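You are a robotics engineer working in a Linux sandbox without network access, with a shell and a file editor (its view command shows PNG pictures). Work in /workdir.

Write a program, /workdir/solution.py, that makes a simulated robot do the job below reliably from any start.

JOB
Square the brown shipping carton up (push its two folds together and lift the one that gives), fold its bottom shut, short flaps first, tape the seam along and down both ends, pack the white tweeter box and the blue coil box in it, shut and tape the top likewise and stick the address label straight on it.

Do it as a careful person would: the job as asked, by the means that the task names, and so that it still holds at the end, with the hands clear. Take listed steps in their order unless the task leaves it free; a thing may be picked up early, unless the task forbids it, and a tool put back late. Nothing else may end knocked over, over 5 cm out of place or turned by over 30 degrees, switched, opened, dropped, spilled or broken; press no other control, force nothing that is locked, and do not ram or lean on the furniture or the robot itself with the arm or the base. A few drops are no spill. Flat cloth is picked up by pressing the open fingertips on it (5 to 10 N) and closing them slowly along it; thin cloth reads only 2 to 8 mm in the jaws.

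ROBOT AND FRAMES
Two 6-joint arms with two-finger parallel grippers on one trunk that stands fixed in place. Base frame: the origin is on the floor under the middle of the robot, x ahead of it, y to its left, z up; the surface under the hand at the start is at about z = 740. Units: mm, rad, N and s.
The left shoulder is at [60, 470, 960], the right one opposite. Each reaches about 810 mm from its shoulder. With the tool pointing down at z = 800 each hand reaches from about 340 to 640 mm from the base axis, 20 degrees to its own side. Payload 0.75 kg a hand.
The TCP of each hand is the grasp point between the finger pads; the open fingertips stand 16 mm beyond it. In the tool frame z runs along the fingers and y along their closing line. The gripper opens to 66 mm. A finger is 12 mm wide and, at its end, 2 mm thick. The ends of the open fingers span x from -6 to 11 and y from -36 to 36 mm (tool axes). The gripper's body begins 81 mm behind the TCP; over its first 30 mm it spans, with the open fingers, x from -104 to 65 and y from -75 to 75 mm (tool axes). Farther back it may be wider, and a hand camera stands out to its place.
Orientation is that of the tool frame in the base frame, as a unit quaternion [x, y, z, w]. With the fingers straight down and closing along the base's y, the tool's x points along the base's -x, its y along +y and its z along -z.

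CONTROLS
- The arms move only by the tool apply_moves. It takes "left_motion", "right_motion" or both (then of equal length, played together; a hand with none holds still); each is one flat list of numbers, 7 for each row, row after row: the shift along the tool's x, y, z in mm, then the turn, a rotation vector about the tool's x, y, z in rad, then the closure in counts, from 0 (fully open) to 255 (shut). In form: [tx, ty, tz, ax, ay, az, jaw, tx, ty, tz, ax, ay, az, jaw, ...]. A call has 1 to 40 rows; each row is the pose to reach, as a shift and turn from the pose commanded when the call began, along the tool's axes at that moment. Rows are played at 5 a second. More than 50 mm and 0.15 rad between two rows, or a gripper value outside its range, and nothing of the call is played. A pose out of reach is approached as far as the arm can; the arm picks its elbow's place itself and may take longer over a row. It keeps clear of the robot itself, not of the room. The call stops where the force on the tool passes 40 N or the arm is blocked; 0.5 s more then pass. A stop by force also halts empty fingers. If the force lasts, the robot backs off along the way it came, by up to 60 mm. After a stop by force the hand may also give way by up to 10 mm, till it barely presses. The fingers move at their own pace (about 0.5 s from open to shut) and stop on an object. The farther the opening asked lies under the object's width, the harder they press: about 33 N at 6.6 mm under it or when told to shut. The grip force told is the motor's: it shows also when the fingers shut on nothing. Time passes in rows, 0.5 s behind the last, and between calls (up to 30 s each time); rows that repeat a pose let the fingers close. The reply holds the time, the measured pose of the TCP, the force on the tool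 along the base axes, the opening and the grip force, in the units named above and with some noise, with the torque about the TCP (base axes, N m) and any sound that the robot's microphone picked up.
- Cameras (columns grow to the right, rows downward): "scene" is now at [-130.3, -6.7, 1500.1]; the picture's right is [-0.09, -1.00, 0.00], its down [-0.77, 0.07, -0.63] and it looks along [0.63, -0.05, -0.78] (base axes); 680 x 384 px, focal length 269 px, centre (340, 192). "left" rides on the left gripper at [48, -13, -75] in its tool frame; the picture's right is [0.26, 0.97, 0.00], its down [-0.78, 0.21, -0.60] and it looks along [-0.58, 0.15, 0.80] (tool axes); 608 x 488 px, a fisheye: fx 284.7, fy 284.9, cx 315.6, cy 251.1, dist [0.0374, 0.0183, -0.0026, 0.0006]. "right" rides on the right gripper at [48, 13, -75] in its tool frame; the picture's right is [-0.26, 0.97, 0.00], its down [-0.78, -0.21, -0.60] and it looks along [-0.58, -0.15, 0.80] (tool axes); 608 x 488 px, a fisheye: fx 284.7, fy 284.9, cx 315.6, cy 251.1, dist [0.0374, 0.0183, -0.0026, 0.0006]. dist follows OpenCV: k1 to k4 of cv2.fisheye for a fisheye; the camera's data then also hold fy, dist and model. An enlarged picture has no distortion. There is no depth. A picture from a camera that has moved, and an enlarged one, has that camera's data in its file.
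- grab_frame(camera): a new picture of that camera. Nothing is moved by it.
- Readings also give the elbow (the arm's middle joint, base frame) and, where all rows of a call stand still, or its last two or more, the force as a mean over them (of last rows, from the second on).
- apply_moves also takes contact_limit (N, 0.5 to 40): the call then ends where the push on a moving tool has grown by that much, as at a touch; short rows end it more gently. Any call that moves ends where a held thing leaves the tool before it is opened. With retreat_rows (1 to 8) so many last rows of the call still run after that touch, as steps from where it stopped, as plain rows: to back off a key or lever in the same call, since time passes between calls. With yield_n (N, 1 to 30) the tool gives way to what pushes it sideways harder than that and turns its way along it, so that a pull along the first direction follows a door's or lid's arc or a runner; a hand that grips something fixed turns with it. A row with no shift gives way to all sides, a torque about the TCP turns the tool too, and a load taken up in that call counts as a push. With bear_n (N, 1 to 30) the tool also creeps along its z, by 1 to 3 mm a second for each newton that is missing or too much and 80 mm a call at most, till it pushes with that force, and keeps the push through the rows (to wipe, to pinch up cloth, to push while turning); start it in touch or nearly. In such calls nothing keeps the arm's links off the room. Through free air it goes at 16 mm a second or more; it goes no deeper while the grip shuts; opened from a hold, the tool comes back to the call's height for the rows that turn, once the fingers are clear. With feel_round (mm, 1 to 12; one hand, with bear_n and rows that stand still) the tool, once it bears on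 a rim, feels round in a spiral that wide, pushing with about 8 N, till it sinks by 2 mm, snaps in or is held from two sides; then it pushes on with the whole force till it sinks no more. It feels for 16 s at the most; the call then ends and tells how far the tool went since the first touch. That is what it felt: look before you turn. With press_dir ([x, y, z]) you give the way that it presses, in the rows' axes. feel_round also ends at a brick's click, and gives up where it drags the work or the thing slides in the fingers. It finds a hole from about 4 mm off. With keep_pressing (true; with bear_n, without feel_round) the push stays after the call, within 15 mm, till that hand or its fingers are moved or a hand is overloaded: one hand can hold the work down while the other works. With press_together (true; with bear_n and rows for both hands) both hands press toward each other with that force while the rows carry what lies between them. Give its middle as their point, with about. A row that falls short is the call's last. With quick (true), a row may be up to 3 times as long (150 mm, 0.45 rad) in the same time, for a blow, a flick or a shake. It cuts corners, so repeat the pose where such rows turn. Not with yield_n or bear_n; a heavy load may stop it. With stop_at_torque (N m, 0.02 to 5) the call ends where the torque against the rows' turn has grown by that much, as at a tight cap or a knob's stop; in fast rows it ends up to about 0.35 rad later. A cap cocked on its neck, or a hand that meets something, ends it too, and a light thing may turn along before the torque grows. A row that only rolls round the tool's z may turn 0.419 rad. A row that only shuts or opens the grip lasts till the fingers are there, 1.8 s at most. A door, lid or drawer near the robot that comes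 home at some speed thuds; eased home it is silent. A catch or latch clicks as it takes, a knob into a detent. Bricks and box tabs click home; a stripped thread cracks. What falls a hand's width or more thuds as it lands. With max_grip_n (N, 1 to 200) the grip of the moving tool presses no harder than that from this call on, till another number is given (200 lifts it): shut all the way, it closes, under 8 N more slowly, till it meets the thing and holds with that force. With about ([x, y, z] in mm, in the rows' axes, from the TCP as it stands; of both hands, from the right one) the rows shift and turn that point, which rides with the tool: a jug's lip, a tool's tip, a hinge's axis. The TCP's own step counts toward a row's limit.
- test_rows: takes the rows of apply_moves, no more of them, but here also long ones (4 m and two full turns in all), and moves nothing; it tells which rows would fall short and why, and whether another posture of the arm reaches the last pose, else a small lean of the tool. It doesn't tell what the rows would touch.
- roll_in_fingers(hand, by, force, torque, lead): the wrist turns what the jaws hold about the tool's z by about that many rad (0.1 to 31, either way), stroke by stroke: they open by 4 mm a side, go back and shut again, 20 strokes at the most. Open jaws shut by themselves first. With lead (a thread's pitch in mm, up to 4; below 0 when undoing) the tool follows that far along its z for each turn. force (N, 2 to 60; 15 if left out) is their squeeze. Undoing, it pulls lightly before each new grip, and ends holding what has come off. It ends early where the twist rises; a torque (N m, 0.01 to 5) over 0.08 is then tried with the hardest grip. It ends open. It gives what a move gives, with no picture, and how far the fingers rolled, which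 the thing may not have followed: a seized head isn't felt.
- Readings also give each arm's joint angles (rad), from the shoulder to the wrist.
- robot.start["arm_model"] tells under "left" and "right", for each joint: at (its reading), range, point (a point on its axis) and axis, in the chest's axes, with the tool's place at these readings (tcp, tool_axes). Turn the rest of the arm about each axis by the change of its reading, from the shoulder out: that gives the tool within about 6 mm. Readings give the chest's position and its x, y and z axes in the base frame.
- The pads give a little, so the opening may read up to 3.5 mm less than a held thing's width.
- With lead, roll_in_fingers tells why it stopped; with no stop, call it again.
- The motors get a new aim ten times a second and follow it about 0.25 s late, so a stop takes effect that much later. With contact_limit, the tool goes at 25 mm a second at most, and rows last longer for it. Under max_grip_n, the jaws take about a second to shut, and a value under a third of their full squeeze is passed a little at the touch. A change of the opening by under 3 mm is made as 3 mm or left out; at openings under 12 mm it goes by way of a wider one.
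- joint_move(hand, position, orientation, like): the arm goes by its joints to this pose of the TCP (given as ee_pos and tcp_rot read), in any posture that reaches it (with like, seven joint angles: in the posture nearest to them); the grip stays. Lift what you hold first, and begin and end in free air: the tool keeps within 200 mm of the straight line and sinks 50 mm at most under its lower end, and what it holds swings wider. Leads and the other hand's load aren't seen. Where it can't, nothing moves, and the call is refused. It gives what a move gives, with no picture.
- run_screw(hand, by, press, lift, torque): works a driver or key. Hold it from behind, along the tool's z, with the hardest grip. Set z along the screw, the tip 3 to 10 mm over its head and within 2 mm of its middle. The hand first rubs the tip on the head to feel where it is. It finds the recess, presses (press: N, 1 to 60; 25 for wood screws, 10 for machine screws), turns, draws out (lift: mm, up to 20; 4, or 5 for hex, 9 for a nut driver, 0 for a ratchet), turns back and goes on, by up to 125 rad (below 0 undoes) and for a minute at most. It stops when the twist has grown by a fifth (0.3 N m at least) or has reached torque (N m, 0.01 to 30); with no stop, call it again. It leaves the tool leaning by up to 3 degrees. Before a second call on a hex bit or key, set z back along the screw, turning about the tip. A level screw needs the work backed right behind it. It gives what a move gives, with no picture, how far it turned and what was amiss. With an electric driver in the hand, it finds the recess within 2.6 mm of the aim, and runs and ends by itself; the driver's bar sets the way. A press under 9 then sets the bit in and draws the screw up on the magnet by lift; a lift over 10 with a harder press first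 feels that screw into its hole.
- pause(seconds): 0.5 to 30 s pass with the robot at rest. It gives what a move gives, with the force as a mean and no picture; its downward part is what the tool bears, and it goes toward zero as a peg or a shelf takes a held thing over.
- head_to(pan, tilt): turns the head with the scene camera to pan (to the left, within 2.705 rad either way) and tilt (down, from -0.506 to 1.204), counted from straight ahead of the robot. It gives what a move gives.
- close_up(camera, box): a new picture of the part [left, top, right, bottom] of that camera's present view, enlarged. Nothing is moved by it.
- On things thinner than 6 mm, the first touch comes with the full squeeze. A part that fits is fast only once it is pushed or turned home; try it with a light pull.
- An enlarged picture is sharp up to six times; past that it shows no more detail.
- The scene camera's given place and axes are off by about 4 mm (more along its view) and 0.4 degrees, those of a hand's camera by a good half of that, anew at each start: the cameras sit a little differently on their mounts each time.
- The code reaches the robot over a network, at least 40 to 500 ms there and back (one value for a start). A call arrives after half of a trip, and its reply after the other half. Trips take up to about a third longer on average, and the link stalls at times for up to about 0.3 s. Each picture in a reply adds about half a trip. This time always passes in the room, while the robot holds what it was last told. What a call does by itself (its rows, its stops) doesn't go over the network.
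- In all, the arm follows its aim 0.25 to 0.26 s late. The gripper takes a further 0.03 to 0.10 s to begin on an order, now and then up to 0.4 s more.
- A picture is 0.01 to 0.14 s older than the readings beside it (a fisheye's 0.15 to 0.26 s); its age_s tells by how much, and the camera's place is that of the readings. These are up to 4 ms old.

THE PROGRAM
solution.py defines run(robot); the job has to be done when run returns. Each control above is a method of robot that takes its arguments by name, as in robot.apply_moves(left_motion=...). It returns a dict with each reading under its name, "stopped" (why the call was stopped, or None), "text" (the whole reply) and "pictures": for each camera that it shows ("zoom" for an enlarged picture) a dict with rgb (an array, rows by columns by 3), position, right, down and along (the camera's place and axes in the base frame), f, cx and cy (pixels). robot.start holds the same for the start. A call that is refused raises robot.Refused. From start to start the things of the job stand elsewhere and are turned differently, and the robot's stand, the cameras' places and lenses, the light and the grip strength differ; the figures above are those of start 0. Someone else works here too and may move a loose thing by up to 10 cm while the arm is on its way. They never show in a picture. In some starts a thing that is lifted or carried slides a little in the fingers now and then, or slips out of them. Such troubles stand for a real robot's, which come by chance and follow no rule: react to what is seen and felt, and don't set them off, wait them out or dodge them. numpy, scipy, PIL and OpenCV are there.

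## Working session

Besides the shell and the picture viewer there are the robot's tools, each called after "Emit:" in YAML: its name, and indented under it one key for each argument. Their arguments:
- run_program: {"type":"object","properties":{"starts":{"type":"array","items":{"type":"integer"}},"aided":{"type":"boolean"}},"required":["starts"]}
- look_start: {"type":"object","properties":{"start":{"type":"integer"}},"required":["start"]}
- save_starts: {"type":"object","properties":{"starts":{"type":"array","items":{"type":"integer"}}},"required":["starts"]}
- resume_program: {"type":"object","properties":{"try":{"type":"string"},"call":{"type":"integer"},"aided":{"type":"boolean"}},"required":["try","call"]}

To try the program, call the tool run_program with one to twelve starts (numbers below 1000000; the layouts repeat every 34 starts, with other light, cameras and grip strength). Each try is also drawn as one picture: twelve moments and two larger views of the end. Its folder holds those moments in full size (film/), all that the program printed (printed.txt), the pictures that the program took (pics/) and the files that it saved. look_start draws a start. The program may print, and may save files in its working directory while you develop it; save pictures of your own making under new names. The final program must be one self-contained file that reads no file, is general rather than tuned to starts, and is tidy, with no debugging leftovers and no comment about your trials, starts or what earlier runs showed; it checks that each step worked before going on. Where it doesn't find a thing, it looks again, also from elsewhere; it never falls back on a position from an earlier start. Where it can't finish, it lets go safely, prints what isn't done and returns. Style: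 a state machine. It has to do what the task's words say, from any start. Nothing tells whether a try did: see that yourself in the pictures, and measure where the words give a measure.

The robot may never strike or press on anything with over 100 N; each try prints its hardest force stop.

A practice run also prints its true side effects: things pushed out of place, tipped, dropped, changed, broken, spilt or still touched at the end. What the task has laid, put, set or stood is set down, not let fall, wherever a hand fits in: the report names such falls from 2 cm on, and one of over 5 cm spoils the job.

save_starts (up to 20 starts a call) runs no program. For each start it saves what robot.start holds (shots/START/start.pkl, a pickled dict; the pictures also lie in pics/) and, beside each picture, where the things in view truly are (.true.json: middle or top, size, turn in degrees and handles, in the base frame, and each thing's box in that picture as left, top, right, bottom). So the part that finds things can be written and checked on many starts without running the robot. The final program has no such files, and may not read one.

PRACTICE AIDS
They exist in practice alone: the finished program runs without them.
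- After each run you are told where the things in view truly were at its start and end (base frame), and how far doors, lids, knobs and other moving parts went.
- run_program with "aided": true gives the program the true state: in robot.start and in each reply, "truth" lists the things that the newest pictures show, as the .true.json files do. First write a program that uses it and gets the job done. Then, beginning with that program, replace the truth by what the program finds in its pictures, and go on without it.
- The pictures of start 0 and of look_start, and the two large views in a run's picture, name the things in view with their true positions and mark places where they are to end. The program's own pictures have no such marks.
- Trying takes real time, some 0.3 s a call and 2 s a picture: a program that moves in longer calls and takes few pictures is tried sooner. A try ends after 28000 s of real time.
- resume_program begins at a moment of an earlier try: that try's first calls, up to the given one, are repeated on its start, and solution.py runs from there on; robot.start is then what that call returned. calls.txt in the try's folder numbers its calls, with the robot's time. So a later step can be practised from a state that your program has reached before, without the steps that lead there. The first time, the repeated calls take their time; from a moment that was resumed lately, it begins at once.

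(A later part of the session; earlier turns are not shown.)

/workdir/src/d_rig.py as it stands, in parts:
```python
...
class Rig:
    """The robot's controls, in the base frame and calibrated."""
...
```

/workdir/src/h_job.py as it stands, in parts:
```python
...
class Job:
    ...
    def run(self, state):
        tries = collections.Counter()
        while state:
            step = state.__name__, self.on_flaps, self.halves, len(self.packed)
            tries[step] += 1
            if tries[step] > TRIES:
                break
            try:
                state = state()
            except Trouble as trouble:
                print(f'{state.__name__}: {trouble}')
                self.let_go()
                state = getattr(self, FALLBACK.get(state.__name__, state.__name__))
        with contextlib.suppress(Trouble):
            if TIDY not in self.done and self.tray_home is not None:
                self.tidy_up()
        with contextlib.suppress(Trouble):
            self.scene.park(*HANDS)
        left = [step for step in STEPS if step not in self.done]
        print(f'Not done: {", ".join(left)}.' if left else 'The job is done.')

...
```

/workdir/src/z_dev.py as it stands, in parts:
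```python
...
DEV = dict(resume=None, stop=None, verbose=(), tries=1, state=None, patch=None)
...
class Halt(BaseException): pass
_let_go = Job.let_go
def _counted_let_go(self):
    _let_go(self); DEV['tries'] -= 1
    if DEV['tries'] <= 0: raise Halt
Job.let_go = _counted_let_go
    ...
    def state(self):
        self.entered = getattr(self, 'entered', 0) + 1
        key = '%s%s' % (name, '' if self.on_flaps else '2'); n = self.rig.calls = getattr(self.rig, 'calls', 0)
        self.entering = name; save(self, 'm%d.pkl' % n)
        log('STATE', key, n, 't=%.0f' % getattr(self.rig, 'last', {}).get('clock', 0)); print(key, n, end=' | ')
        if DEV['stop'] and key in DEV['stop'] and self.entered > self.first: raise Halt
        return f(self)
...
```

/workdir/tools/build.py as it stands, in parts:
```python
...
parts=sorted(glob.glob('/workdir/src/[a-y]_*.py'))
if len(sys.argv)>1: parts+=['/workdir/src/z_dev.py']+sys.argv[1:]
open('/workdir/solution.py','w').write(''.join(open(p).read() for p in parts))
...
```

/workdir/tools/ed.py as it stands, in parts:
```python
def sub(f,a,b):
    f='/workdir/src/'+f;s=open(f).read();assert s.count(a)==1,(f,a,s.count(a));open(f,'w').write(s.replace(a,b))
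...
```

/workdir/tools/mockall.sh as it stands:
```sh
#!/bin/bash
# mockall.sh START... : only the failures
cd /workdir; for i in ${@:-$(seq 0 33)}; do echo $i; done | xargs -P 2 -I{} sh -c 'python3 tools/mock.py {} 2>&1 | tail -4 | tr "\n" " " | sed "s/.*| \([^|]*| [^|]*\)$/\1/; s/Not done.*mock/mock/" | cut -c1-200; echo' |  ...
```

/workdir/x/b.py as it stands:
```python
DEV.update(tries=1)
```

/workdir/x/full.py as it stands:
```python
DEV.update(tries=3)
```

Emit:
run_program:
  starts: [29,30,32]
  aided: true

```text
start 29: the program ran to its end; ended at 707 s after 331 calls; force stops 0; side effects: none; picture: runs/111_start29/film.png
truly, at the start (base frame, mm): brown shipping carton middle [458.0, -292.0, 742.0], turned -96.0 degrees; white tweeter box middle [371.0, -20.0, 769.0], turned -93.0 degrees; brown shipping carton inside top [414.0, -288.0, 818.0], turned -96.0 degrees; blue coil box middle [370.0, -110.0, 765.0], turned -89.0 degrees; address label middle [510.0, 5.0, 815.0], turned -82.0 degrees; orange parts tray middle [370.0, -65.0, 746.0], turned -91.0 degrees; label feeder middle [536.0, 8.0, 777.0], turned -82.0 degrees; brown shipping carton back bottom flap middle [356.0, -433.0, 751.0], turned to 0.0 degrees (shut 90.0, open 0.0); brown shipping carton front bottom flap middle [370.0, -284.0, 742.0], turned to 0.0 degrees (shut 90.0, open 0.0); brown shipping carton left bottom flap middle [377.0, -249.0, 748.0], turned to 0.0 degrees (shut 90.0, open 0.0); brown shipping carton back wall middle [444.0, -441.0, 751.0], turned to 178.0 degrees (shut 90.0, open 0.0); brown shipping carton left wall middle [462.0, -257.0, 748.0], turned to 2.0 degrees (shut 90.0, open 0.0); brown shipping carton back top flap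 middle [533.0, -450.0, 751.0], turned to 0.0 degrees (shut 90.0, open 0.0); brown shipping carton front top flap middle [547.0, -301.0, 742.0], turned to 0.0 degrees (shut 90.0, open 0.0); brown shipping carton left top flap middle [546.0, -265.0, 748.0], turned to 0.0 degrees (shut 90.0, open 0.0); red tape gun middle [455.0, -667.0, 769.0], turned -7.0 degrees
truly, at the end (base frame, mm): brown shipping carton middle [444.0, -280.0, 742.0], turned -88.0 degrees; white tweeter box middle [371.0, -20.0, 769.0], turned -93.0 degrees; brown shipping carton inside top [400.0, -281.0, 818.0], turned -88.0 degrees; blue coil box middle [370.0, -110.0, 765.0], turned -89.0 degrees; address label middle [510.0, 5.0, 815.0], turned -82.0 degrees; red tape gun middle [454.0, -665.0, 769.0], turned -8.0 degrees; brown shipping carton right bottom flap middle [365.0, -467.0, 744.0], turned to 0.0 degrees (shut 90.0, open 0.0); lid middle [-130.0, -730.0, 973.0], turned 90.0 degrees; orange parts tray middle [370.0, -65.0, 746.0], turned -91.0 degrees; brown shipping carton back bottom flap middle [360.0, -432.0, 751.0], turned to 0.0 degrees (shut 90.0, open 0.0)
truly, parts that move: brown shipping carton back bottom flap turns from 90 (shut) to 0 (open) degrees: 0 at the start, 0 to 0 on the way, 0 at the end; brown shipping carton front bottom flap turns from 90 (shut) to 0 (open) degrees: 0 at the start, 0 to 0 on the way, -0 at the end; brown shipping carton left bottom flap turns from 90 (shut) to 0 (open) degrees: 0 at the start, 0 to 0 on the way, 0 at the end; brown shipping carton back wall turns from 90 (shut) to 0 (open) degrees: 178 at the start, 178 to 178 on the way, 178 at the end; brown shipping carton left wall turns from 90 (shut) to 0 (open) degrees: 2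 at the start, 2 to 2 on the way, 2 at the end; brown shipping carton back top flap turns from 90 (shut) to 0 (open) degrees: 0 at the start, 0 to 0 on the way, 0 at the end; brown shipping carton front top flap turns from 90 (shut) to 0 (open) degrees: 0 at the start, 0 to 0 on the way, 0 at the end; brown shipping carton left top flap turns from 90 (shut) to 0 (open) degrees: 0 at the start, 0 to 0 on the way, 0 at the end
survey 0 | make_room 61 | find_gun 74 | topple_gun 82 | find_gun 91 | fetch_gun 98 | find_gun 113 | hold_flaps 120 | make_room 120 | find_gun 131 | topple_gun 138 | find_gun 147 | fetch_gun 154 | find_gun 171 | fetch_gun 178 | find_gun 195 | fetch_gun 202 | find_gun 219 | hold_flaps 226 | make_room 226 | find_gun 240 | topple_gun 247 | find_gun 256 | fetch_gun 263 | find_gun 280 | hold_flaps 287 | make_room 287 | find_gun 301 | fetch_gun 308 | find_gun 324 | hold_flaps 331 | make_room 331 | calls 331

start 30: the program crashed; ended at 188 s after 70 calls; force stops 0; side effects: none; picture: runs/111_start30/film.png
truly, at the start (base frame, mm): brown shipping carton middle [412.0, -318.0, 742.0], turned -91.0 degrees; white tweeter box middle [298.0, -47.0, 769.0], turned -25.0 degrees; brown shipping carton inside top [368.0, -317.0, 818.0], turned -91.0 degrees; blue coil box middle [380.0, -82.0, 765.0], turned -21.0 degrees; address label middle [517.0, -3.0, 815.0], turned -99.0 degrees; orange parts tray middle [339.0, -65.0, 746.0], turned -23.0 degrees; brown shipping carton back bottom flap middle [320.0, -466.0, 751.0], turned to 0.0 degrees (shut 90.0, open 0.0); brown shipping carton front bottom flap middle [324.0, -316.0, 742.0], turned to 0.0 degrees (shut 90.0, open 0.0); brown shipping carton left bottom flap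 middle [328.0, -281.0, 748.0], turned to 0.0 degrees (shut 90.0, open 0.0); label feeder middle [543.0, -8.0, 777.0], turned -99.0 degrees; brown shipping carton back wall middle [409.0, -468.0, 751.0], turned to 178.0 degrees (shut 90.0, open 0.0); brown shipping carton left wall middle [413.0, -283.0, 748.0], turned to 2.0 degrees (shut 90.0, open 0.0); brown shipping carton back top flap middle [498.0, -470.0, 751.0], turned to 0.0 degrees (shut 90.0, open 0.0); brown shipping carton front top flap middle [501.0, -320.0, 742.0], turned to 0.0 degrees (shut 90.0, open 0.0); brown shipping carton left top flap middle [498.0, -285.0, 748.0], turned to 0.0 degrees (shut 90.0, open 0.0)
truly, at the end (base frame, mm): brown shipping carton middle [412.0, -318.0, 742.0], turned -91.0 degrees; white tweeter box middle [298.0, -47.0, 769.0], turned -25.0 degrees; brown shipping carton inside top [368.0, -317.0, 818.0], turned -91.0 degrees; blue coil box middle [380.0, -82.0, 765.0], turned -21.0 degrees; address label middle [517.0, -3.0, 815.0], turned -99.0 degrees; red tape gun middle [467.0, -673.0, 769.0], turned 2.0 degrees; brown shipping carton right bottom flap middle [324.0, -501.0, 744.0], turned to -0.0 degrees (shut 90.0, open 0.0); brown shipping carton right wall middle [409.0, -503.0, 744.0], turned to 2.0 degrees (shut 90.0, open 0.0); brown shipping carton back bottom flap middle [320.0, -466.0, 751.0], turned to 0.0 degrees (shut 90.0, open 0.0); brown shipping carton back wall middle [409.0, -468.0, 751.0], turned to 178.0 degrees (shut 90.0, open 0.0); brown shipping carton right top flap middle [493.0, -505.0, 744.0], turned to -0.0 degrees (shut 90.0, open 0.0); brown shipping carton back top flap middle [498.0, -470.0, 751.0], turned to 0.0 degrees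 (shut 90.0, open 0.0); brown shipping carton front bottom flap middle [324.0, -316.0, 742.0], turned to 0.0 degrees (shut 90.0, open 0.0); brown shipping carton front top flap middle [501.0, -320.0, 742.0], turned to 0.0 degrees (shut 90.0, open 0.0); brown shipping carton left bottom flap middle [328.0, -281.0, 748.0], turned to 0.0 degrees (shut 90.0, open 0.0); brown shipping carton left wall middle [413.0, -283.0, 748.0], turned to 2.0 degrees (shut 90.0, open 0.0)
truly, parts that move: brown shipping carton back bottom flap turns from 90 (shut) to 0 (open) degrees: 0 at the start, 0 to 0 on the way, 0 at the end; brown shipping carton front bottom flap turns from 90 (shut) to 0 (open) degrees: 0 at the start, 0 to 0 on the way, 0 at the end; brown shipping carton left bottom flap turns from 90 (shut) to 0 (open) degrees: 0 at the start, 0 to 0 on the way, 0 at the end; brown shipping carton back wall turns from 90 (shut) to 0 (open) degrees: 178 at the start, 178 to 178 on the way, 178 at the end; brown shipping carton left wall turns from 90 (shut) to 0 (open) degrees: 2 at the start, 2 to 2 on the way, 2 at the end; brown shipping carton back top flap turns from 90 (shut) to 0 (open) degrees: 0 at the start, 0 to 0 on the way, 0 at the end; brown shipping carton front top flap turns from 90 (shut) to 0 (open) degrees: 0 at the start, 0 to 0 on the way, 0 at the end; brown shipping carton left top flap turns from 90 (shut) to 0 (open) degrees: 0 at the start, 0 to 0 on the way, 0 at the end
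survey 0 | make_room 61 | make_room: the right hand has lost what it held
make_room 70 | Traceback (most recent call last):
  File "<frozen runpy>", line 203, in _run_module_as_main
  File "<frozen runpy>", line 88, in _run_code
  File "solution.py", line 2227, in run
    try: job.run(state)
         ~~~~~~~^^^^^^^
  File "solution.py", line 1615, in run
    state = state()
  File "solution.py", line 2187, in state
    return f(self)
  File "solution.py", line 2237, in drop_test
    plan = self.reach_for(TAPE_GUN, self.planner.arming)
  File "solution.py", line 1670, in reach_for
    return self.scene.reach_for(name, plan_for)
           ~~~~~~~~~~~~~~~~~~~~^^^^^^^^^^^^^^^^
  File "solution.py", line 1028, in reach_for
    thing = self.locate(name)
  File "solution.py", line 987, in locate
    if not self.glance(name, SCENE):
           ~~~~~~~~~~~^^^^^^^^^^^^^
  File "solution.py", line 979, in glance
    thing = self.things[name]
            ~~~~~~~~~~~^^^^^^
KeyError: 'tape gun'

start 32: the program ran to its end; ended at 245 s after 95 calls; force stops 0; side effects: none; picture: runs/111_start32/film.png
truly, at the start (base frame, mm): brown shipping carton middle [411.0, -246.0, 742.0], turned -82.0 degrees; white tweeter box middle [403.0, 23.0, 769.0], turned 178.0 degrees; brown shipping carton inside top [367.0, -252.0, 818.0], turned -82.0 degrees; blue coil box middle [313.0, 23.0, 765.0], turned -178.0 degrees; address label middle [515.0, -22.0, 815.0], turned -104.0 degrees; brown shipping carton back bottom flap middle [344.0, -407.0, 751.0], turned to 0.0 degrees (shut 90.0, open 0.0); brown shipping carton back wall middle [432.0, -394.0, 751.0], turned to 178.0 degrees (shut 90.0, open 0.0); orange parts tray middle [358.0, 23.0, 746.0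], turned 180.0 degrees; brown shipping carton back top flap middle [520.0, -382.0, 751.0], turned to 0.0 degrees (shut 90.0, open 0.0); brown shipping carton front bottom flap middle [323.0, -258.0, 742.0], turned to 0.0 degrees (shut 90.0, open 0.0); brown shipping carton left bottom flap middle [322.0, -223.0, 748.0], turned to 0.0 degrees (shut 90.0, open 0.0); brown shipping carton left wall middle [406.0, -211.0, 748.0], turned to 2.0 degrees (shut 90.0, open 0.0); brown shipping carton front top flap middle [499.0, -234.0, 742.0], turned to 0.0 degrees (shut 90.0, open 0.0); brown shipping carton left top flap middle [490.0, -199.0, 748.0], turned to 0.0 degrees (shut 90.0, open 0.0); label feeder middle [541.0, -29.0, 777.0], turned -104.0 degrees; red tape gun middle [409.0, -647.0, 769.0], turned -2.0 degrees
truly, at the end (base frame, mm): brown shipping carton middle [411.0, -246.0, 742.0], turned -82.0 degrees; white tweeter box middle [403.0, 23.0, 769.0], turned 178.0 degrees; brown shipping carton inside top [367.0, -252.0, 818.0], turned -82.0 degrees; blue coil box middle [313.0, 23.0, 765.0], turned -178.0 degrees; address label middle [515.0, -22.0, 815.0], turned -104.0 degrees; orange parts tray middle [358.0, 23.0, 746.0], turned 180.0 degrees; red tape gun middle [582.0, -720.0, 767.0], turned -121.0 degrees; lid middle [-130.0, -730.0, 973.0], turned 90.0 degrees; brown shipping carton right bottom flap middle [353.0, -441.0, 744.0], turned to -0.0 degrees (shut 90.0, open 0.0)
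truly, parts that move: brown shipping carton back bottom flap turns from 90 (shut) to 0 (open) degrees: 0 at the start, 0 to 0 on the way, 0 at the end; brown shipping carton back wall turns from 90 (shut) to 0 (open) degrees: 178 at the start, 178 to 178 on the way, 178 at the end; brown shipping carton back top flap turns from 90 (shut) to 0 (open) degrees: 0 at the start, 0 to 0 on the way, 0 at the end; brown shipping carton front bottom flap turns from 90 (shut) to 0 (open) degrees: 0 at the start, 0 to 0 on the way, 0 at the end; brown shipping carton left bottom flap turns from 90 (shut) to 0 (open) degrees: 0 at the start, 0 to 0 on the way, 0 at the end; brown shipping carton left wall turns from 90 (shut) to 0 (open) degrees: 2 at the start, 2 to 2 on the way, 2 at the end; brown shipping carton front top flap turns from 90 (shut) to 0 (open) degrees: 0 at the start, 0 to 0 on the way, 0 at the end; brown shipping carton left top flap turns from 90 (shut) to 0 (open) degrees: 0 at the start, 0 to 0 on the way, 0 at the end
survey 0 | make_room 61 | find_gun 75 | fetch_gun 83 | fetch_gun: there is no room to take the tape gun
find_gun 83 | fetch_gun 89 | fetch_gun: there is no room to take the tape gun
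find_gun 89 | fetch_gun 95 | fetch_gun: there is no room to take the tape gun
calls 95
```

```bash
cd /workdir; for s in 29 30 32; do echo == $s; grep -E "TELL|DROP|TEXT|  !" runs/111_start$s/log.txt | cut -c1-150; done; tail -9 runs/111_start30/log.txt | cut -c1-120; grep -h "left the tool" runs/10[1-8]*/log.txt -B3 | grep -E "  !|  m" | cut -c1-90 | tail -24
```

```text
== 29
DROP 2
TELL 334,-730,-9,-90,-21 true [[322.0, -734.0, 772.0]] -8.0 90
TELL 307,-841,-23,0,0 true [[296.0, -843.0, 769.0]] -23.0 0
TELL 366,-667,-7,0,0 true [[358.0, -671.0, 769.0]] -8.0 0
DROP 4
TELL 265,-790,10,-90,-21 true [[255.0, -797.0, 768.0]] 12.0 90
TELL 287,-920,24,180,0 true [[271.0, -904.0, 769.0]] -6.0 0
TELL 368,-667,-8,180,0 true [[359.0, -670.0, 761.0]] -8.0 176
TELL 372,-668,37,0,0 true [[367.0, -672.0, 768.0]] 38.0 2
TELL 370,-667,-7,0,0 true [[361.0, -671.0, 769.0]] -8.0 0
DROP 3
TELL 344,-748,9,-90,-21 true [[334.0, -747.0, 772.0]] 7.0 90
TELL 351,-843,-7,0,0 true [[341.0, -846.0, 769.0]] -8.0 0
TELL 368,-667,-7,0,0 true [[359.0, -671.0, 769.0]] -8.0 0
DROP 5
TELL 307,-744,6,0,0 true [[298.0, -747.0, 769.0]] 5.0 0
TELL 368,-666,-7,0,0 true [[359.0, -669.0, 769.0]] -8.0 0
== 30
  ! 70 stopped in row 6 (right hand): the held thing left the tool; the commanded pose is now the measured one
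== 32
DROP 2
TELL 642,-639,-115,180,0 true [[641.0, -648.0, 761.0]] -121.0 176
TELL 645,-640,-116,180,0 true [[643.0, -649.0, 761.0]] -121.0 176
TELL 648,-641,-118,180,0 true [[645.0, -649.0, 761.0]] -121.0 176
  m 63 r 391,-697,840 lag -3,-2,-2 g66 F2,-2,5
  see 65 tape g 393,-696,3 0.77/85 
  m 66 r 393,-694,765 lag -0,2,-2 g66 F4,-2,5
  m 67 r 393,-695,767 lag -0,1,-0 g66 F-11,7,3
  m 68 r 395,-696,752 lag 1,0,-0 g66 F-1,0,4
  m 69 r 395,-696,752 lag 1,0,-0 g22 F-1,-0,7
  ! 70 stopped in row 6 (right hand): the held thing left the tool; the commanded pose is now the measured one
  m 70 r 366,-697,816 lag 0,0,0 g0 F-2,-1,2
STATE make_room 70 t=188
  m 228 l 382,-5,944 lag -1,-1,-10 g66 F8,-10,-5 r 366,-314,964 lag -2,4,0 g66 F12,8,2
  m 229 l 381,-3,952 lag -2,1,-3 g66 F8,-11,-4 r 367,-316,963 lag -1,2,0 g66 F11,7,2
  m 230 l 381,-66,871 lag 0,-3,5 g66 F16,-23,-0 r 373,-261,873 lag 3,-2,-1 g66 F1,4,8
  ! 231 stopped in row 4 (right hand): the held thing left the tool; the commanded pose is
  m 231 l 378,-63,868 lag 0,0,0 g29 F5,-8,2 r 373,-263,872 lag 0,0,0 g29 F1,1,0
  ! 232 stopped in row 4 (right hand): the held thing left the tool; the commanded pose is
  m 589 l 370,-33,882 lag 0,-1,0 g66 F4,-3,6 r 353,-345,887 lag -3,0,-2 g66 F-7,-2,1
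  m 590 r 356,-346,890 lag -1,-0,1 g66 F2,1,-7
  m 591 l 369,-96,800 lag 1,-5,7 g66 F8,-14,4 r 361,-282,805 lag 2,5,4 g66 F3,3,10
  ! 592 stopped in row 4 (left hand): the held thing left the tool; the commanded pose is 
  m 592 l 371,-88,795 lag 0,0,0 g29 F2,-3,-0 r 361,-287,804 lag 0,0,0 g32 F2,2,2
  ! 593 stopped in row 3 (right hand): the held thing left the tool; the commanded pose is
  m 639 l 376,-31,879 lag -2,1,-2 g66 F-14,16,-1 r 353,-344,889 lag -0,0,-0 g66 F-11,-3,-3
  m 640 l 378,-32,881 lag 0,-0,-0 g66 F-12,16,-1
  m 641 l 375,-95,799 lag 1,-4,7 g66 F8,-11,4 r 359,-281,803 lag 2,4,2 g66 F3,4,9
  ! 642 stopped in row 3 (right hand): the held thing left the tool; the commanded pose is
  m 226 r 369,-312,963 lag 0,-0,-1 g66 F0,-1,3
  m 227 l 381,-60,871 lag -0,-3,5 g66 F13,-22,-1 r 369,-248,877 lag -2,5,3 g66 F2,5,8
  m 228 l 382,-55,869 lag 2,1,-2 g31 F12,-16,0 r 370,-253,875 lag -1,-0,0 g32 F6,5,3
  ! 229 stopped in row 3 (right hand): the held thing left the tool; the commanded pose is
  m 673 l 373,-32,880 lag -1,0,-1 g66 F-1,1,-9 r 360,-345,889 lag -1,1,-1 g66 F10,2,-4
  m 674 l 372,-95,801 lag 1,-4,9 g66 F8,-15,2 r 366,-281,806 lag 3,6,5 g66 F5,4,9
  m 675 l 373,-89,797 lag 3,2,-0 g31 F14,-22,-1 r 365,-286,804 lag 3,0,2 g32 F8,3,-1
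  ! 676 stopped in row 3 (right hand): the held thing left the tool; the commanded pose is
```

```bash
cd /workdir/tools; python3 - <<'E'
from ed import *
sub(J,'''            except Trouble as trouble:
                print(f'{state.__name__}: {trouble}')
''','''            except Exception as trouble:        # whatever went wrong, the hands let go safely
                print(f'{state.__name__}: {trouble}')
''')
sub('z_dev.py',"    _let_go(self); DEV['tries'] -= 1\n","""    import sys, traceback
    if not isinstance(sys.exc_info()[1], Trouble): print('BUG', traceback.format_exc()[-600:])
    _let_go(self); DEV['tries'] -= 1
""")
E
cd /workdir; echo "DEV.update(tries=5)" > x/full.py
python3 tools/build.py x/b.py; tools/mockall.sh 20 23 33 9; python3 tools/build.py x/full.py
```

```text
ok23(354) ok20(370) ok33(350) ok9(368) 
```

Emit:
run_program:
  starts: [54,55,57,60,63,64,66,67,34,37,43,40]
  aided: true

```text
start 54: the program ran to its end; ended at 2246 s after 963 calls; force stops 0; side effects: none; picture: runs/112_start54/film.png
truly, at the start (base frame, mm): brown shipping carton middle [411.0, -316.0, 742.0], turned -105.0 degrees; white tweeter box middle [319.0, -20.0, 769.0], turned 1.0 degrees; brown shipping carton inside top [368.0, -305.0, 818.0], turned -105.0 degrees; blue coil box middle [409.0, -15.0, 765.0], turned 5.0 degrees; address label middle [512.0, -11.0, 815.0], turned -90.0 degrees; orange parts tray middle [364.0, -18.0, 746.0], turned 3.0 degrees; label feeder middle [538.0, -11.0, 777.0], turned -90.0 degrees; brown shipping carton front bottom flap middle [325.0, -294.0, 742.0], turned to 0.0 degrees (shut 90.0, open 0.0); brown shipping carton left bottom flap middle [338.0, -261.0, 748.0], turned to 0.0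 degrees (shut 90.0, open 0.0); brown shipping carton back bottom flap middle [287.0, -439.0, 751.0], turned to 0.0 degrees (shut 90.0, open 0.0); brown shipping carton left wall middle [420.0, -282.0, 748.0], turned to 2.0 degrees (shut 90.0, open 0.0); brown shipping carton back wall middle [373.0, -461.0, 751.0], turned to 178.0 degrees (shut 90.0, open 0.0); brown shipping carton left top flap middle [502.0, -304.0, 748.0], turned to 0.0 degrees (shut 90.0, open 0.0); brown shipping carton front top flap middle [497.0, -339.0, 742.0], turned to 0.0 degrees (shut 90.0, open 0.0); brown shipping carton back top flap middle [459.0, -484.0, 751.0], turned to 0.0 degrees (shut 90.0, open 0.0); red grille cloth middle [736.0, 57.0, 761.0], its own corners [[753.0, 146.0, 741.0], [817.0, 49.0, 741.0], [637.0, 3.0, 741.0], [668.0, 51.0, 777.0]], 23% lying open
truly, at the end (base frame, mm): brown shipping carton middle [438.0, -195.0, 792.0], turned -87.0 degrees; address label middle [334.0, -195.0, 845.0], turned -179.0 degrees; red tape gun middle [422.0, -653.0, 769.0], turned -9.0 degrees; orange parts tray middle [364.0, -14.0, 746.0], turned 2.0 degrees; brown shipping carton left wall middle [356.0, -86.0, 792.0], turned to 90.9 degrees (shut 90.0, open 0.0); brown shipping carton left top flap middle [357.0, -124.0, 839.0], turned to 90.0 degrees (shut 90.0, open 0.0)
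truly, parts that move: brown shipping carton front bottom flap turns from 90 (shut) to 0 (open) degrees: 0 at the start, 0 to 90.5 on the way, 90 at the end; brown shipping carton left bottom flap turns from 90 (shut) to 0 (open) degrees: 0 at the start, 0 to 159.5 on the way, 89.7 at the end; brown shipping carton back bottom flap turns from 90 (shut) to 0 (open) degrees: 0 at the start, -31.5 to 90.4 on the way, 90 at the end; brown shipping carton left wall turns from 90 (shut) to 0 (open) degrees: 2 at the start, 2 to 135 on the way, 90.9 at the end; brown shipping carton back wall turns from 90 (shut) to 0 (open) degrees: 178 at the start, 45 to 178 on the way, 89.1 at the end; brown shipping carton left top flap turns from 90 (shut) to 0 (open) degrees: 0 at the start, 0 to 157.4 on the way, 90 at the end; brown shipping carton front top flap turns from 90 (shut) to 0 (open) degrees: 0 at the start, -1.9 to 90.3 on the way, 90 at the end; brown shipping carton back top flap turns from 90 (shut) to 0 (open) degrees: 0 at the start, -32.6 to 90.3 on the way, 90.3 at the end
survey 0 | make_room 61 | lay_out 89 | push_open 128 | raise_fold 160 | overbend 162 | stand_up 174 | fold_short 202 | fold_long 216 | hold_flaps 233 | take_gun 281 | tape 293 | check_tape 315 | hold_flaps 318 | take_gun 396 | tape 409 | check_tape 431 | lay_over 434 | stand_up2 480 | pack2 510 | pack2 557 | fold_short2 575 | fold_long2 612 | hold_flaps2 634 | take_gun2 660 | tape2 673 | check_tape2 695 | hold_flaps2 698 | take_gun2 802 | tape2 815 | check_tape2 837 | take_label2 840 | lay_label2 879 | press_label2 907 | tidy_up2 940 | The job is done.
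calls 963

start 55: the program ran to its end; ended at 1947 s after 920 calls; force stops 0; side effects: none; picture: runs/112_start55/film.png
truly, at the start (base frame, mm): brown shipping carton middle [373.0, -295.0, 742.0], turned -66.0 degrees; white tweeter box middle [354.0, -48.0, 769.0], turned 98.0 degrees; brown shipping carton inside top [332.0, -313.0, 818.0], turned -66.0 degrees; blue coil box middle [339.0, 40.0, 765.0], turned 102.0 degrees; address label middle [510.0, 22.0, 815.0], turned -74.0 degrees; orange parts tray middle [347.0, -4.0, 746.0], turned 100.0 degrees; label feeder middle [535.0, 29.0, 777.0], turned -74.0 degrees; brown shipping carton back wall middle [433.0, -433.0, 751.0], turned to 178.0 degrees (shut 90.0, open 0.0); brown shipping carton back bottom flap middle [351.0, -468.0, 751.0], turned to 0.0 degrees (shut 90.0, open 0.0); brown shipping carton left top flap middle [437.0, -229.0, 748.0], turned to 0.0 degrees (shut 90.0, open 0.0); brown shipping carton left wall middle [359.0, -263.0, 748.0], turned to 2.0 degrees (shut 90.0, open 0.0); brown shipping carton back top flap middle [514.0, -397.0, 751.0], turned to 0.0 degrees (shut 90.0, open 0.0); brown shipping carton front bottom flap middle [291.0, -331.0, 742.0], turned to 0.0 degrees (shut 90.0, open 0.0); brown shipping carton left bottom flap middle [281.0, -297.0, 748.0], turned to 0.0 degrees (shut 90.0, open 0.0); brown shipping carton front top flap middle [454.0, -260.0, 742.0], turned to 0.0 degrees (shut 90.0, open 0.0); red tape gun middle [446.0, -665.0, 769.0], turned 15.0 degrees
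truly, at the end (base frame, mm): brown shipping carton middle [414.0, -203.0, 792.0], turned -76.0 degrees; address label middle [316.0, -230.0, 845.0], turned -166.0 degrees; red tape gun middle [446.0, -665.0, 769.0], turned 15.0 degrees; orange parts tray middle [355.0, -2.0, 746.0], turned 101.0 degrees; brown shipping carton left wall middle [311.0, -113.0, 792.0], turned to 90.8 degrees (shut 90.0, open 0.0); brown shipping carton left top flap middle [320.0, -150.0, 839.0], turned to 90.0 degrees (shut 90.0, open 0.0); lid middle [-130.0, -730.0, 973.0], turned 90.0 degrees; label feeder middle [536.0, 29.0, 777.0], turned -74.0 degrees
truly, parts that move: brown shipping carton back wall turns from 90 (shut) to 0 (open) degrees: 178 at the start, 45 to 178 on the way, 89.2 at the end; brown shipping carton back bottom flap turns from 90 (shut) to 0 (open) degrees: 0 at the start, -31 to 90.3 on the way, 90 at the end; brown shipping carton left top flap turns from 90 (shut) to 0 (open) degrees: 0 at the start, 0 to 157.4 on the way, 90 at the end; brown shipping carton left wall turns from 90 (shut) to 0 (open) degrees: 2 at the start, 2 to 135 on the way, 90.8 at the end; brown shipping carton back top flap turns from 90 (shut) to 0 (open) degrees: 0 at the start, -31.5 to 90.3 on the way, 90.3 at the end; brown shipping carton front bottom flap turns from 90 (shut) to 0 (open) degrees: 0 at the start, -0.8 to 90.3 on the way, 90 at the end; brown shipping carton left bottom flap turns from 90 (shut) to 0 (open) degrees: 0 at the start, 0 to 156 on the way, 89.7 at the end; brown shipping carton front top flap turns from 90 (shut) to 0 (open) degrees: 0 at the start, -2 to 90.3 on the way, 90.1 at the end
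survey 0 | make_room 61 | lay_out 88 | push_open 131 | raise_fold 162 | overbend 164 | stand_up 176 | fold_short 204 | fold_long 220 | hold_flaps 238 | take_gun 263 | tape 276 | check_tape 298 | hold_flaps 301 | take_gun 383 | tape 396 | check_tape 418 | lay_over 421 | stand_up2 444 | pack2 471 | pack2 515 | fold_short2 533 | fold_long2 588 | hold_flaps2 606 | take_gun2 632 | tape2 645 | check_tape2 667 | hold_flaps2 670 | take_gun2 770 | tape2 783 | check_tape2 805 | take_label2 808 | lay_label2 844 | press_label2 868 | tidy_up2 898 | The job is done.
calls 920

start 57: the program ran to its end; ended at 1092 s after 426 calls; force stops 0; side effects: ship tray was pushed out of place; picture: runs/112_start57/film.png
truly, at the start (base frame, mm): brown shipping carton middle [374.0, -306.0, 742.0], turned -80.0 degrees; white tweeter box middle [300.0, -64.0, 769.0], turned 1.0 degrees; brown shipping carton inside top [330.0, -313.0, 818.0], turned -80.0 degrees; blue coil box middle [390.0, -60.0, 765.0], turned 5.0 degrees; address label middle [527.0, 36.0, 815.0], turned -88.0 degrees; orange parts tray middle [345.0, -62.0, 746.0], turned 3.0 degrees; brown shipping carton back bottom flap middle [311.0, -469.0, 751.0], turned to 0.0 degrees (shut 90.0, open 0.0); brown shipping carton back wall middle [399.0, -454.0, 751.0], turned to 178.0 degrees (shut 90.0, open 0.0); label feeder middle [553.0, 37.0, 777.0], turned -88.0 degrees; brown shipping carton back top flap middle [487.0, -439.0, 751.0], turned to 0.0 degrees (shut 90.0, open 0.0); brown shipping carton front bottom flap middle [286.0, -321.0, 742.0], turned to 0.0 degrees (shut 90.0, open 0.0); brown shipping carton left wall middle [368.0, -271.0, 748.0], turned to 2.0 degrees (shut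 90.0, open 0.0); brown shipping carton left bottom flap middle [284.0, -285.0, 748.0], turned to 0.0 degrees (shut 90.0, open 0.0); brown shipping carton left top flap middle [452.0, -257.0, 748.0], turned to 0.0 degrees (shut 90.0, open 0.0); brown shipping carton front top flap middle [462.0, -291.0, 742.0], turned to 0.0 degrees (shut 90.0, open 0.0); red tape gun middle [483.0, -671.0, 769.0], turned 10.0 degrees
truly, at the end (base frame, mm): brown shipping carton middle [391.0, -637.0, 907.0], turned 83.0 degrees; white tweeter box middle [297.0, 77.0, 769.0], turned 2.0 degrees; brown shipping carton inside top [305.0, -626.0, 926.0], turned 83.0 degrees; blue coil box middle [386.0, 83.0, 765.0], turned 5.0 degrees; address label middle [527.0, 36.0, 815.0], turned -88.0 degrees; brown shipping carton left bottom flap middle [294.0, -702.0, 928.0], turned to 89.9 degrees (shut 90.0, open 0.0); brown shipping carton front bottom flap middle [340.0, -630.0, 944.0], turned to 90.0 degrees (shut 90.0, open 0.0); brown shipping carton left wall middle [304.0, -742.0, 884.0], turned to 92.4 degrees (shut 90.0, open 0.0); brown shipping carton back bottom flap middle [266.0, -627.0, 920.0], turned to 90.2 degrees (shut 90.0, open 0.0); brown shipping carton right bottom flap middle [315.0, -556.0, 929.0], turned to 89.9 degrees (shut 90.0, open 0.0); brown shipping carton back wall middle [246.0, -625.0, 860.0], turned to 87.6 degrees (shut 90.0, open 0.0); brown shipping carton right wall middle [333.0, -520.0, 884.0], turned to 92.4 degrees (shut 90.0, open 0.0); brown shipping carton back top flap middle [274.0, -628.0, 776.0], turned to 1.7 degrees (shut 90.0, open 0.0); brown shipping carton right top flap middle [358.0, -524.0, 803.0], turned to 1.3 degrees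 (shut 90.0, open 0.0); orange parts tray middle [342.0, 80.0, 746.0], turned 4.0 degrees; red tape gun middle [486.0, -672.0, 769.0], turned 11.0 degrees
truly, parts that move: brown shipping carton back bottom flap turns from 90 (shut) to 0 (open) degrees: 0 at the start, -29.8 to 90.3 on the way, 90.2 at the end; brown shipping carton back wall turns from 90 (shut) to 0 (open) degrees: 178 at the start, 45 to 178 on the way, 87.6 at the end; brown shipping carton back top flap turns from 90 (shut) to 0 (open) degrees: 0 at the start, -1.3 to 3 on the way, 1.7 at the end; brown shipping carton front bottom flap turns from 90 (shut) to 0 (open) degrees: 0 at the start, -0.5 to 90.3 on the way, 90 at the end; brown shipping carton left wall turns from 90 (shut) to 0 (open) degrees: 2 at the start, 2 to 135 on the way, 92.4 at the end; brown shipping carton left bottom flap turns from 90 (shut) to 0 (open) degrees: 0 at the start, 0 to 153.9 on the way, 89.9 at the end; brown shipping carton left top flap turns from 90 (shut) to 0 (open) degrees: 0 at the start, -1.5 to 0 on the way, -1.3 at the end; brown shipping carton front top flap turns from 90 (shut) to 0 (open) degrees: 0 at the start, -1.6 to 3.2 on the way, -0 at the end
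survey 0 | make_room 61 | lay_out 91 | push_open 107 | raise_fold 138 | overbend 140 | stand_up 152 | fold_short 179 | fold_long 193 | hold_flaps 211 | take_gun 230 | tape 243 | check_tape 265 | hold_flaps 268 | take_gun 350 | tape 363 | check_tape 385 | lay_over 388 | lay_over: the carton does not lie on its side
find_carton2 410 | find_carton: the carton cannot be found
find_carton2 414 | find_carton: the carton cannot be found
find_carton2 418 | find_carton: the carton cannot be found
find_carton2 422 | find_carton: the carton cannot be found
calls 426

start 60: the program ran to its end; ended at 1889 s after 877 calls; force stops 0; side effects: none; picture: runs/112_start60/film.png
truly, at the start (base frame, mm): brown shipping carton middle [393.0, -358.0, 742.0], turned -110.0 degrees; white tweeter box middle [338.0, -11.0, 769.0], turned -75.0 degrees; brown shipping carton inside top [352.0, -343.0, 818.0], turned -110.0 degrees; blue coil box middle [364.0, -97.0, 765.0], turned -71.0 degrees; address label middle [519.0, 7.0, 815.0], turned -86.0 degrees; orange parts tray middle [351.0, -54.0, 746.0], turned -73.0 degrees; brown shipping carton back bottom flap middle [258.0, -468.0, 751.0], turned to 0.0 degrees (shut 90.0, open 0.0); label feeder middle [545.0, 9.0, 777.0], turned -86.0 degrees; brown shipping carton back wall middle [341.0, -499.0, 751.0], turned to 178.0 degrees (shut 90.0, open 0.0); brown shipping carton front bottom flap middle [310.0, -327.0, 742.0], turned to 0.0 degrees (shut 90.0, open 0.0); brown shipping carton left bottom flap middle [326.0, -296.0, 748.0], turned to 0.0 degrees (shut 90.0, open 0.0); brown shipping carton left wall middle [406.0, -325.0, 748.0], turned to 2.0 degrees (shut 90.0, open 0.0); brown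 shipping carton back top flap middle [424.0, -530.0, 751.0], turned to 0.0 degrees (shut 90.0, open 0.0); brown shipping carton front top flap middle [477.0, -389.0, 742.0], turned to 0.0 degrees (shut 90.0, open 0.0); brown shipping carton left top flap middle [485.0, -355.0, 748.0], turned to 0.0 degrees (shut 90.0, open 0.0); red tape gun middle [483.0, -689.0, 769.0], turned -1.0 degrees
truly, at the end (base frame, mm): brown shipping carton middle [428.0, -275.0, 792.0], turned -88.0 degrees; address label middle [327.0, -280.0, 845.0], turned -180.0 degrees; red tape gun middle [483.0, -691.0, 769.0], turned -1.0 degrees; orange parts tray middle [358.0, -54.0, 746.0], turned -74.0 degrees; lid middle [-130.0, -730.0, 973.0], turned 90.0 degrees
truly, parts that move: brown shipping carton back bottom flap turns from 90 (shut) to 0 (open) degrees: 0 at the start, -31.7 to 90.3 on the way, 90 at the end; brown shipping carton back wall turns from 90 (shut) to 0 (open) degrees: 178 at the start, 45 to 178 on the way, 90 at the end; brown shipping carton front bottom flap turns from 90 (shut) to 0 (open) degrees: 0 at the start, 0 to 90.3 on the way, 90 at the end; brown shipping carton left bottom flap turns from 90 (shut) to 0 (open) degrees: 0 at the start, 0 to 160.9 on the way, 89.7 at the end; brown shipping carton left wall turns from 90 (shut) to 0 (open) degrees: 2 at the start, 2 to 135 on the way, 90 at the end; brown shipping carton back top flap turns from 90 (shut) to 0 (open) degrees: 0 at the start, -31 to 90.3 on the way, 90.3 at the end; brown shipping carton front top flap turns from 90 (shut) to 0 (open) degrees: 0 at the start, -5.7 to 90.3 on the way, 90.1 at the end; brown shipping carton left top flap turns from 90 (shut) to 0 (open) degrees: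 0 at the start, 0 to 157.4 on the way, 90 at the end
survey 0 | make_room 61 | lay_out 87 | push_open 103 | raise_fold 134 | overbend 136 | stand_up 148 | fold_short 173 | fold_long 189 | hold_flaps 208 | take_gun 227 | tape 240 | check_tape 262 | hold_flaps 265 | take_gun 344 | tape 357 | check_tape 379 | lay_over 382 | stand_up2 405 | pack2 434 | pack2 478 | fold_short2 495 | fold_long2 551 | hold_flaps2 570 | take_gun2 593 | tape2 606 | check_tape2 628 | hold_flaps2 631 | take_gun2 727 | take_gun: the right hand has lost what it held
find_gun2 740 | hold_flaps2 747 | take_gun2 761 | tape2 774 | check_tape2 796 | take_label2 799 | lay_label2 811 | press_label2 832 | tidy_up2 856 | The job is done.
calls 877

start 63: the program ran to its end; ended at 1899 s after 918 calls; force stops 0; side effects: none; picture: runs/112_start63/film.png
truly, at the start (base frame, mm): white tweeter box middle [371.0, -20.0, 769.0], turned -93.0 degrees; brown shipping carton inside top [414.0, -288.0, 818.0], turned -96.0 degrees; blue coil box middle [370.0, -110.0, 765.0], turned -89.0 degrees; address label middle [510.0, 5.0, 815.0], turned -82.0 degrees; orange parts tray middle [370.0, -65.0, 746.0], turned -91.0 degrees; label feeder middle [536.0, 8.0, 777.0], turned -82.0 degrees; brown shipping carton back bottom flap middle [356.0, -433.0, 751.0], turned to 0.0 degrees (shut 90.0, open 0.0); brown shipping carton back wall middle [444.0, -441.0, 751.0], turned to 178.0 degrees (shut 90.0, open 0.0); brown shipping carton left bottom flap middle [377.0, -249.0, 748.0], turned to 0.0 degrees (shut 90.0, open 0.0); brown shipping carton back top flap middle [533.0, -450.0, 751.0], turned to 0.0 degrees (shut 90.0, open 0.0); brown shipping carton front bottom flap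 middle [370.0, -284.0, 742.0], turned to 0.0 degrees (shut 90.0, open 0.0); brown shipping carton left wall middle [462.0, -257.0, 748.0], turned to 2.0 degrees (shut 90.0, open 0.0); brown shipping carton front top flap middle [547.0, -301.0, 742.0], turned to 0.0 degrees (shut 90.0, open 0.0); brown shipping carton left top flap middle [546.0, -265.0, 748.0], turned to 0.0 degrees (shut 90.0, open 0.0); red tape gun middle [455.0, -667.0, 769.0], turned -7.0 degrees; carton leaflet middle [763.0, -302.0, 873.0], turned -84.0 degrees
truly, at the end (base frame, mm): brown shipping carton middle [420.0, -271.0, 792.0], turned -93.0 degrees; address label middle [321.0, -266.0, 845.0], turned 177.0 degrees; red tape gun middle [458.0, -668.0, 769.0], turned -7.0 degrees; lid middle [-130.0, -730.0, 973.0], turned 90.0 degrees; orange parts tray middle [376.0, -61.0, 746.0], turned -92.0 degrees
truly, parts that move: brown shipping carton back bottom flap turns from 90 (shut) to 0 (open) degrees: 0 at the start, -30.5 to 90.3 on the way, 90 at the end; brown shipping carton back wall turns from 90 (shut) to 0 (open) degrees: 178 at the start, 45 to 178 on the way, 91.1 at the end; brown shipping carton left bottom flap turns from 90 (shut) to 0 (open) degrees: 0 at the start, 0 to 155.6 on the way, 89.7 at the end; brown shipping carton back top flap turns from 90 (shut) to 0 (open) degrees: 0 at the start, -30.8 to 90.3 on the way, 90.3 at the end; brown shipping carton front bottom flap turns from 90 (shut) to 0 (open) degrees: 0 at the start, -1.5 to 90.3 on the way, 90 at the end; brown shipping carton left wall turns from 90 (shut) to 0 (open) degrees: 2 at the start, 2 to 135 on the way, 88.9 at the end; brown shipping carton front top flap turns from 90 (shut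) to 0 (open) degrees: 0 at the start, -2 to 90.3 on the way, 90.1 at the end; brown shipping carton left top flap turns from 90 (shut) to 0 (open) degrees: 0 at the start, 0 to 159.9 on the way, 90 at the end
survey 0 | make_room 61 | lay_out 86 | push_open 130 | raise_fold 162 | overbend 164 | stand_up 177 | fold_short 204 | fold_long 218 | hold_flaps 236 | take_gun 261 | tape 274 | check_tape 296 | hold_flaps 299 | take_gun 380 | tape 393 | check_tape 415 | lay_over 418 | stand_up2 459 | pack2 486 | pack2 532 | fold_short2 549 | fold_long2 609 | hold_flaps2 629 | take_gun2 654 | tape2 666 | check_tape2 688 | hold_flaps2 691 | take_gun2 770 | tape2 781 | check_tape2 803 | take_label2 806 | lay_label2 845 | press_label2 867 | tidy_up2 895 | The job is done.
calls 918

start 64: the program ran to its end; ended at 1970 s after 877 calls; force stops 0; side effects: none; picture: runs/112_start64/film.png
truly, at the start (base frame, mm): brown shipping carton middle [412.0, -318.0, 742.0], turned -91.0 degrees; white tweeter box middle [298.0, -47.0, 769.0], turned -25.0 degrees; brown shipping carton inside top [368.0, -317.0, 818.0], turned -91.0 degrees; blue coil box middle [380.0, -82.0, 765.0], turned -21.0 degrees; address label middle [517.0, -3.0, 815.0], turned -99.0 degrees; orange parts tray middle [339.0, -65.0, 746.0], turned -23.0 degrees; label feeder middle [543.0, -8.0, 777.0], turned -99.0 degrees; brown shipping carton back bottom flap middle [320.0, -466.0, 751.0], turned to 0.0 degrees (shut 90.0, open 0.0); brown shipping carton back wall middle [409.0, -468.0, 751.0], turned to 178.0 degrees (shut 90.0, open 0.0); brown shipping carton front bottom flap middle [324.0, -316.0, 742.0], turned to 0.0 degrees (shut 90.0, open 0.0); brown shipping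 carton left bottom flap middle [328.0, -281.0, 748.0], turned to 0.0 degrees (shut 90.0, open 0.0); brown shipping carton left wall middle [413.0, -283.0, 748.0], turned to 2.0 degrees (shut 90.0, open 0.0); brown shipping carton back top flap middle [498.0, -470.0, 751.0], turned to 0.0 degrees (shut 90.0, open 0.0); brown shipping carton front top flap middle [501.0, -320.0, 742.0], turned to 0.0 degrees (shut 90.0, open 0.0); brown shipping carton left top flap middle [498.0, -285.0, 748.0], turned to 0.0 degrees (shut 90.0, open 0.0); red tape gun middle [479.0, -676.0, 769.0], turned 3.0 degrees
truly, at the end (base frame, mm): brown shipping carton middle [406.0, -275.0, 792.0], turned -110.0 degrees; address label middle [307.0, -242.0, 845.0], turned 160.0 degrees; red tape gun middle [477.0, -673.0, 769.0], turned 3.0 degrees; orange parts tray middle [349.0, -60.0, 746.0], turned -21.0 degrees; lid middle [-130.0, -730.0, 973.0], turned 90.0 degrees
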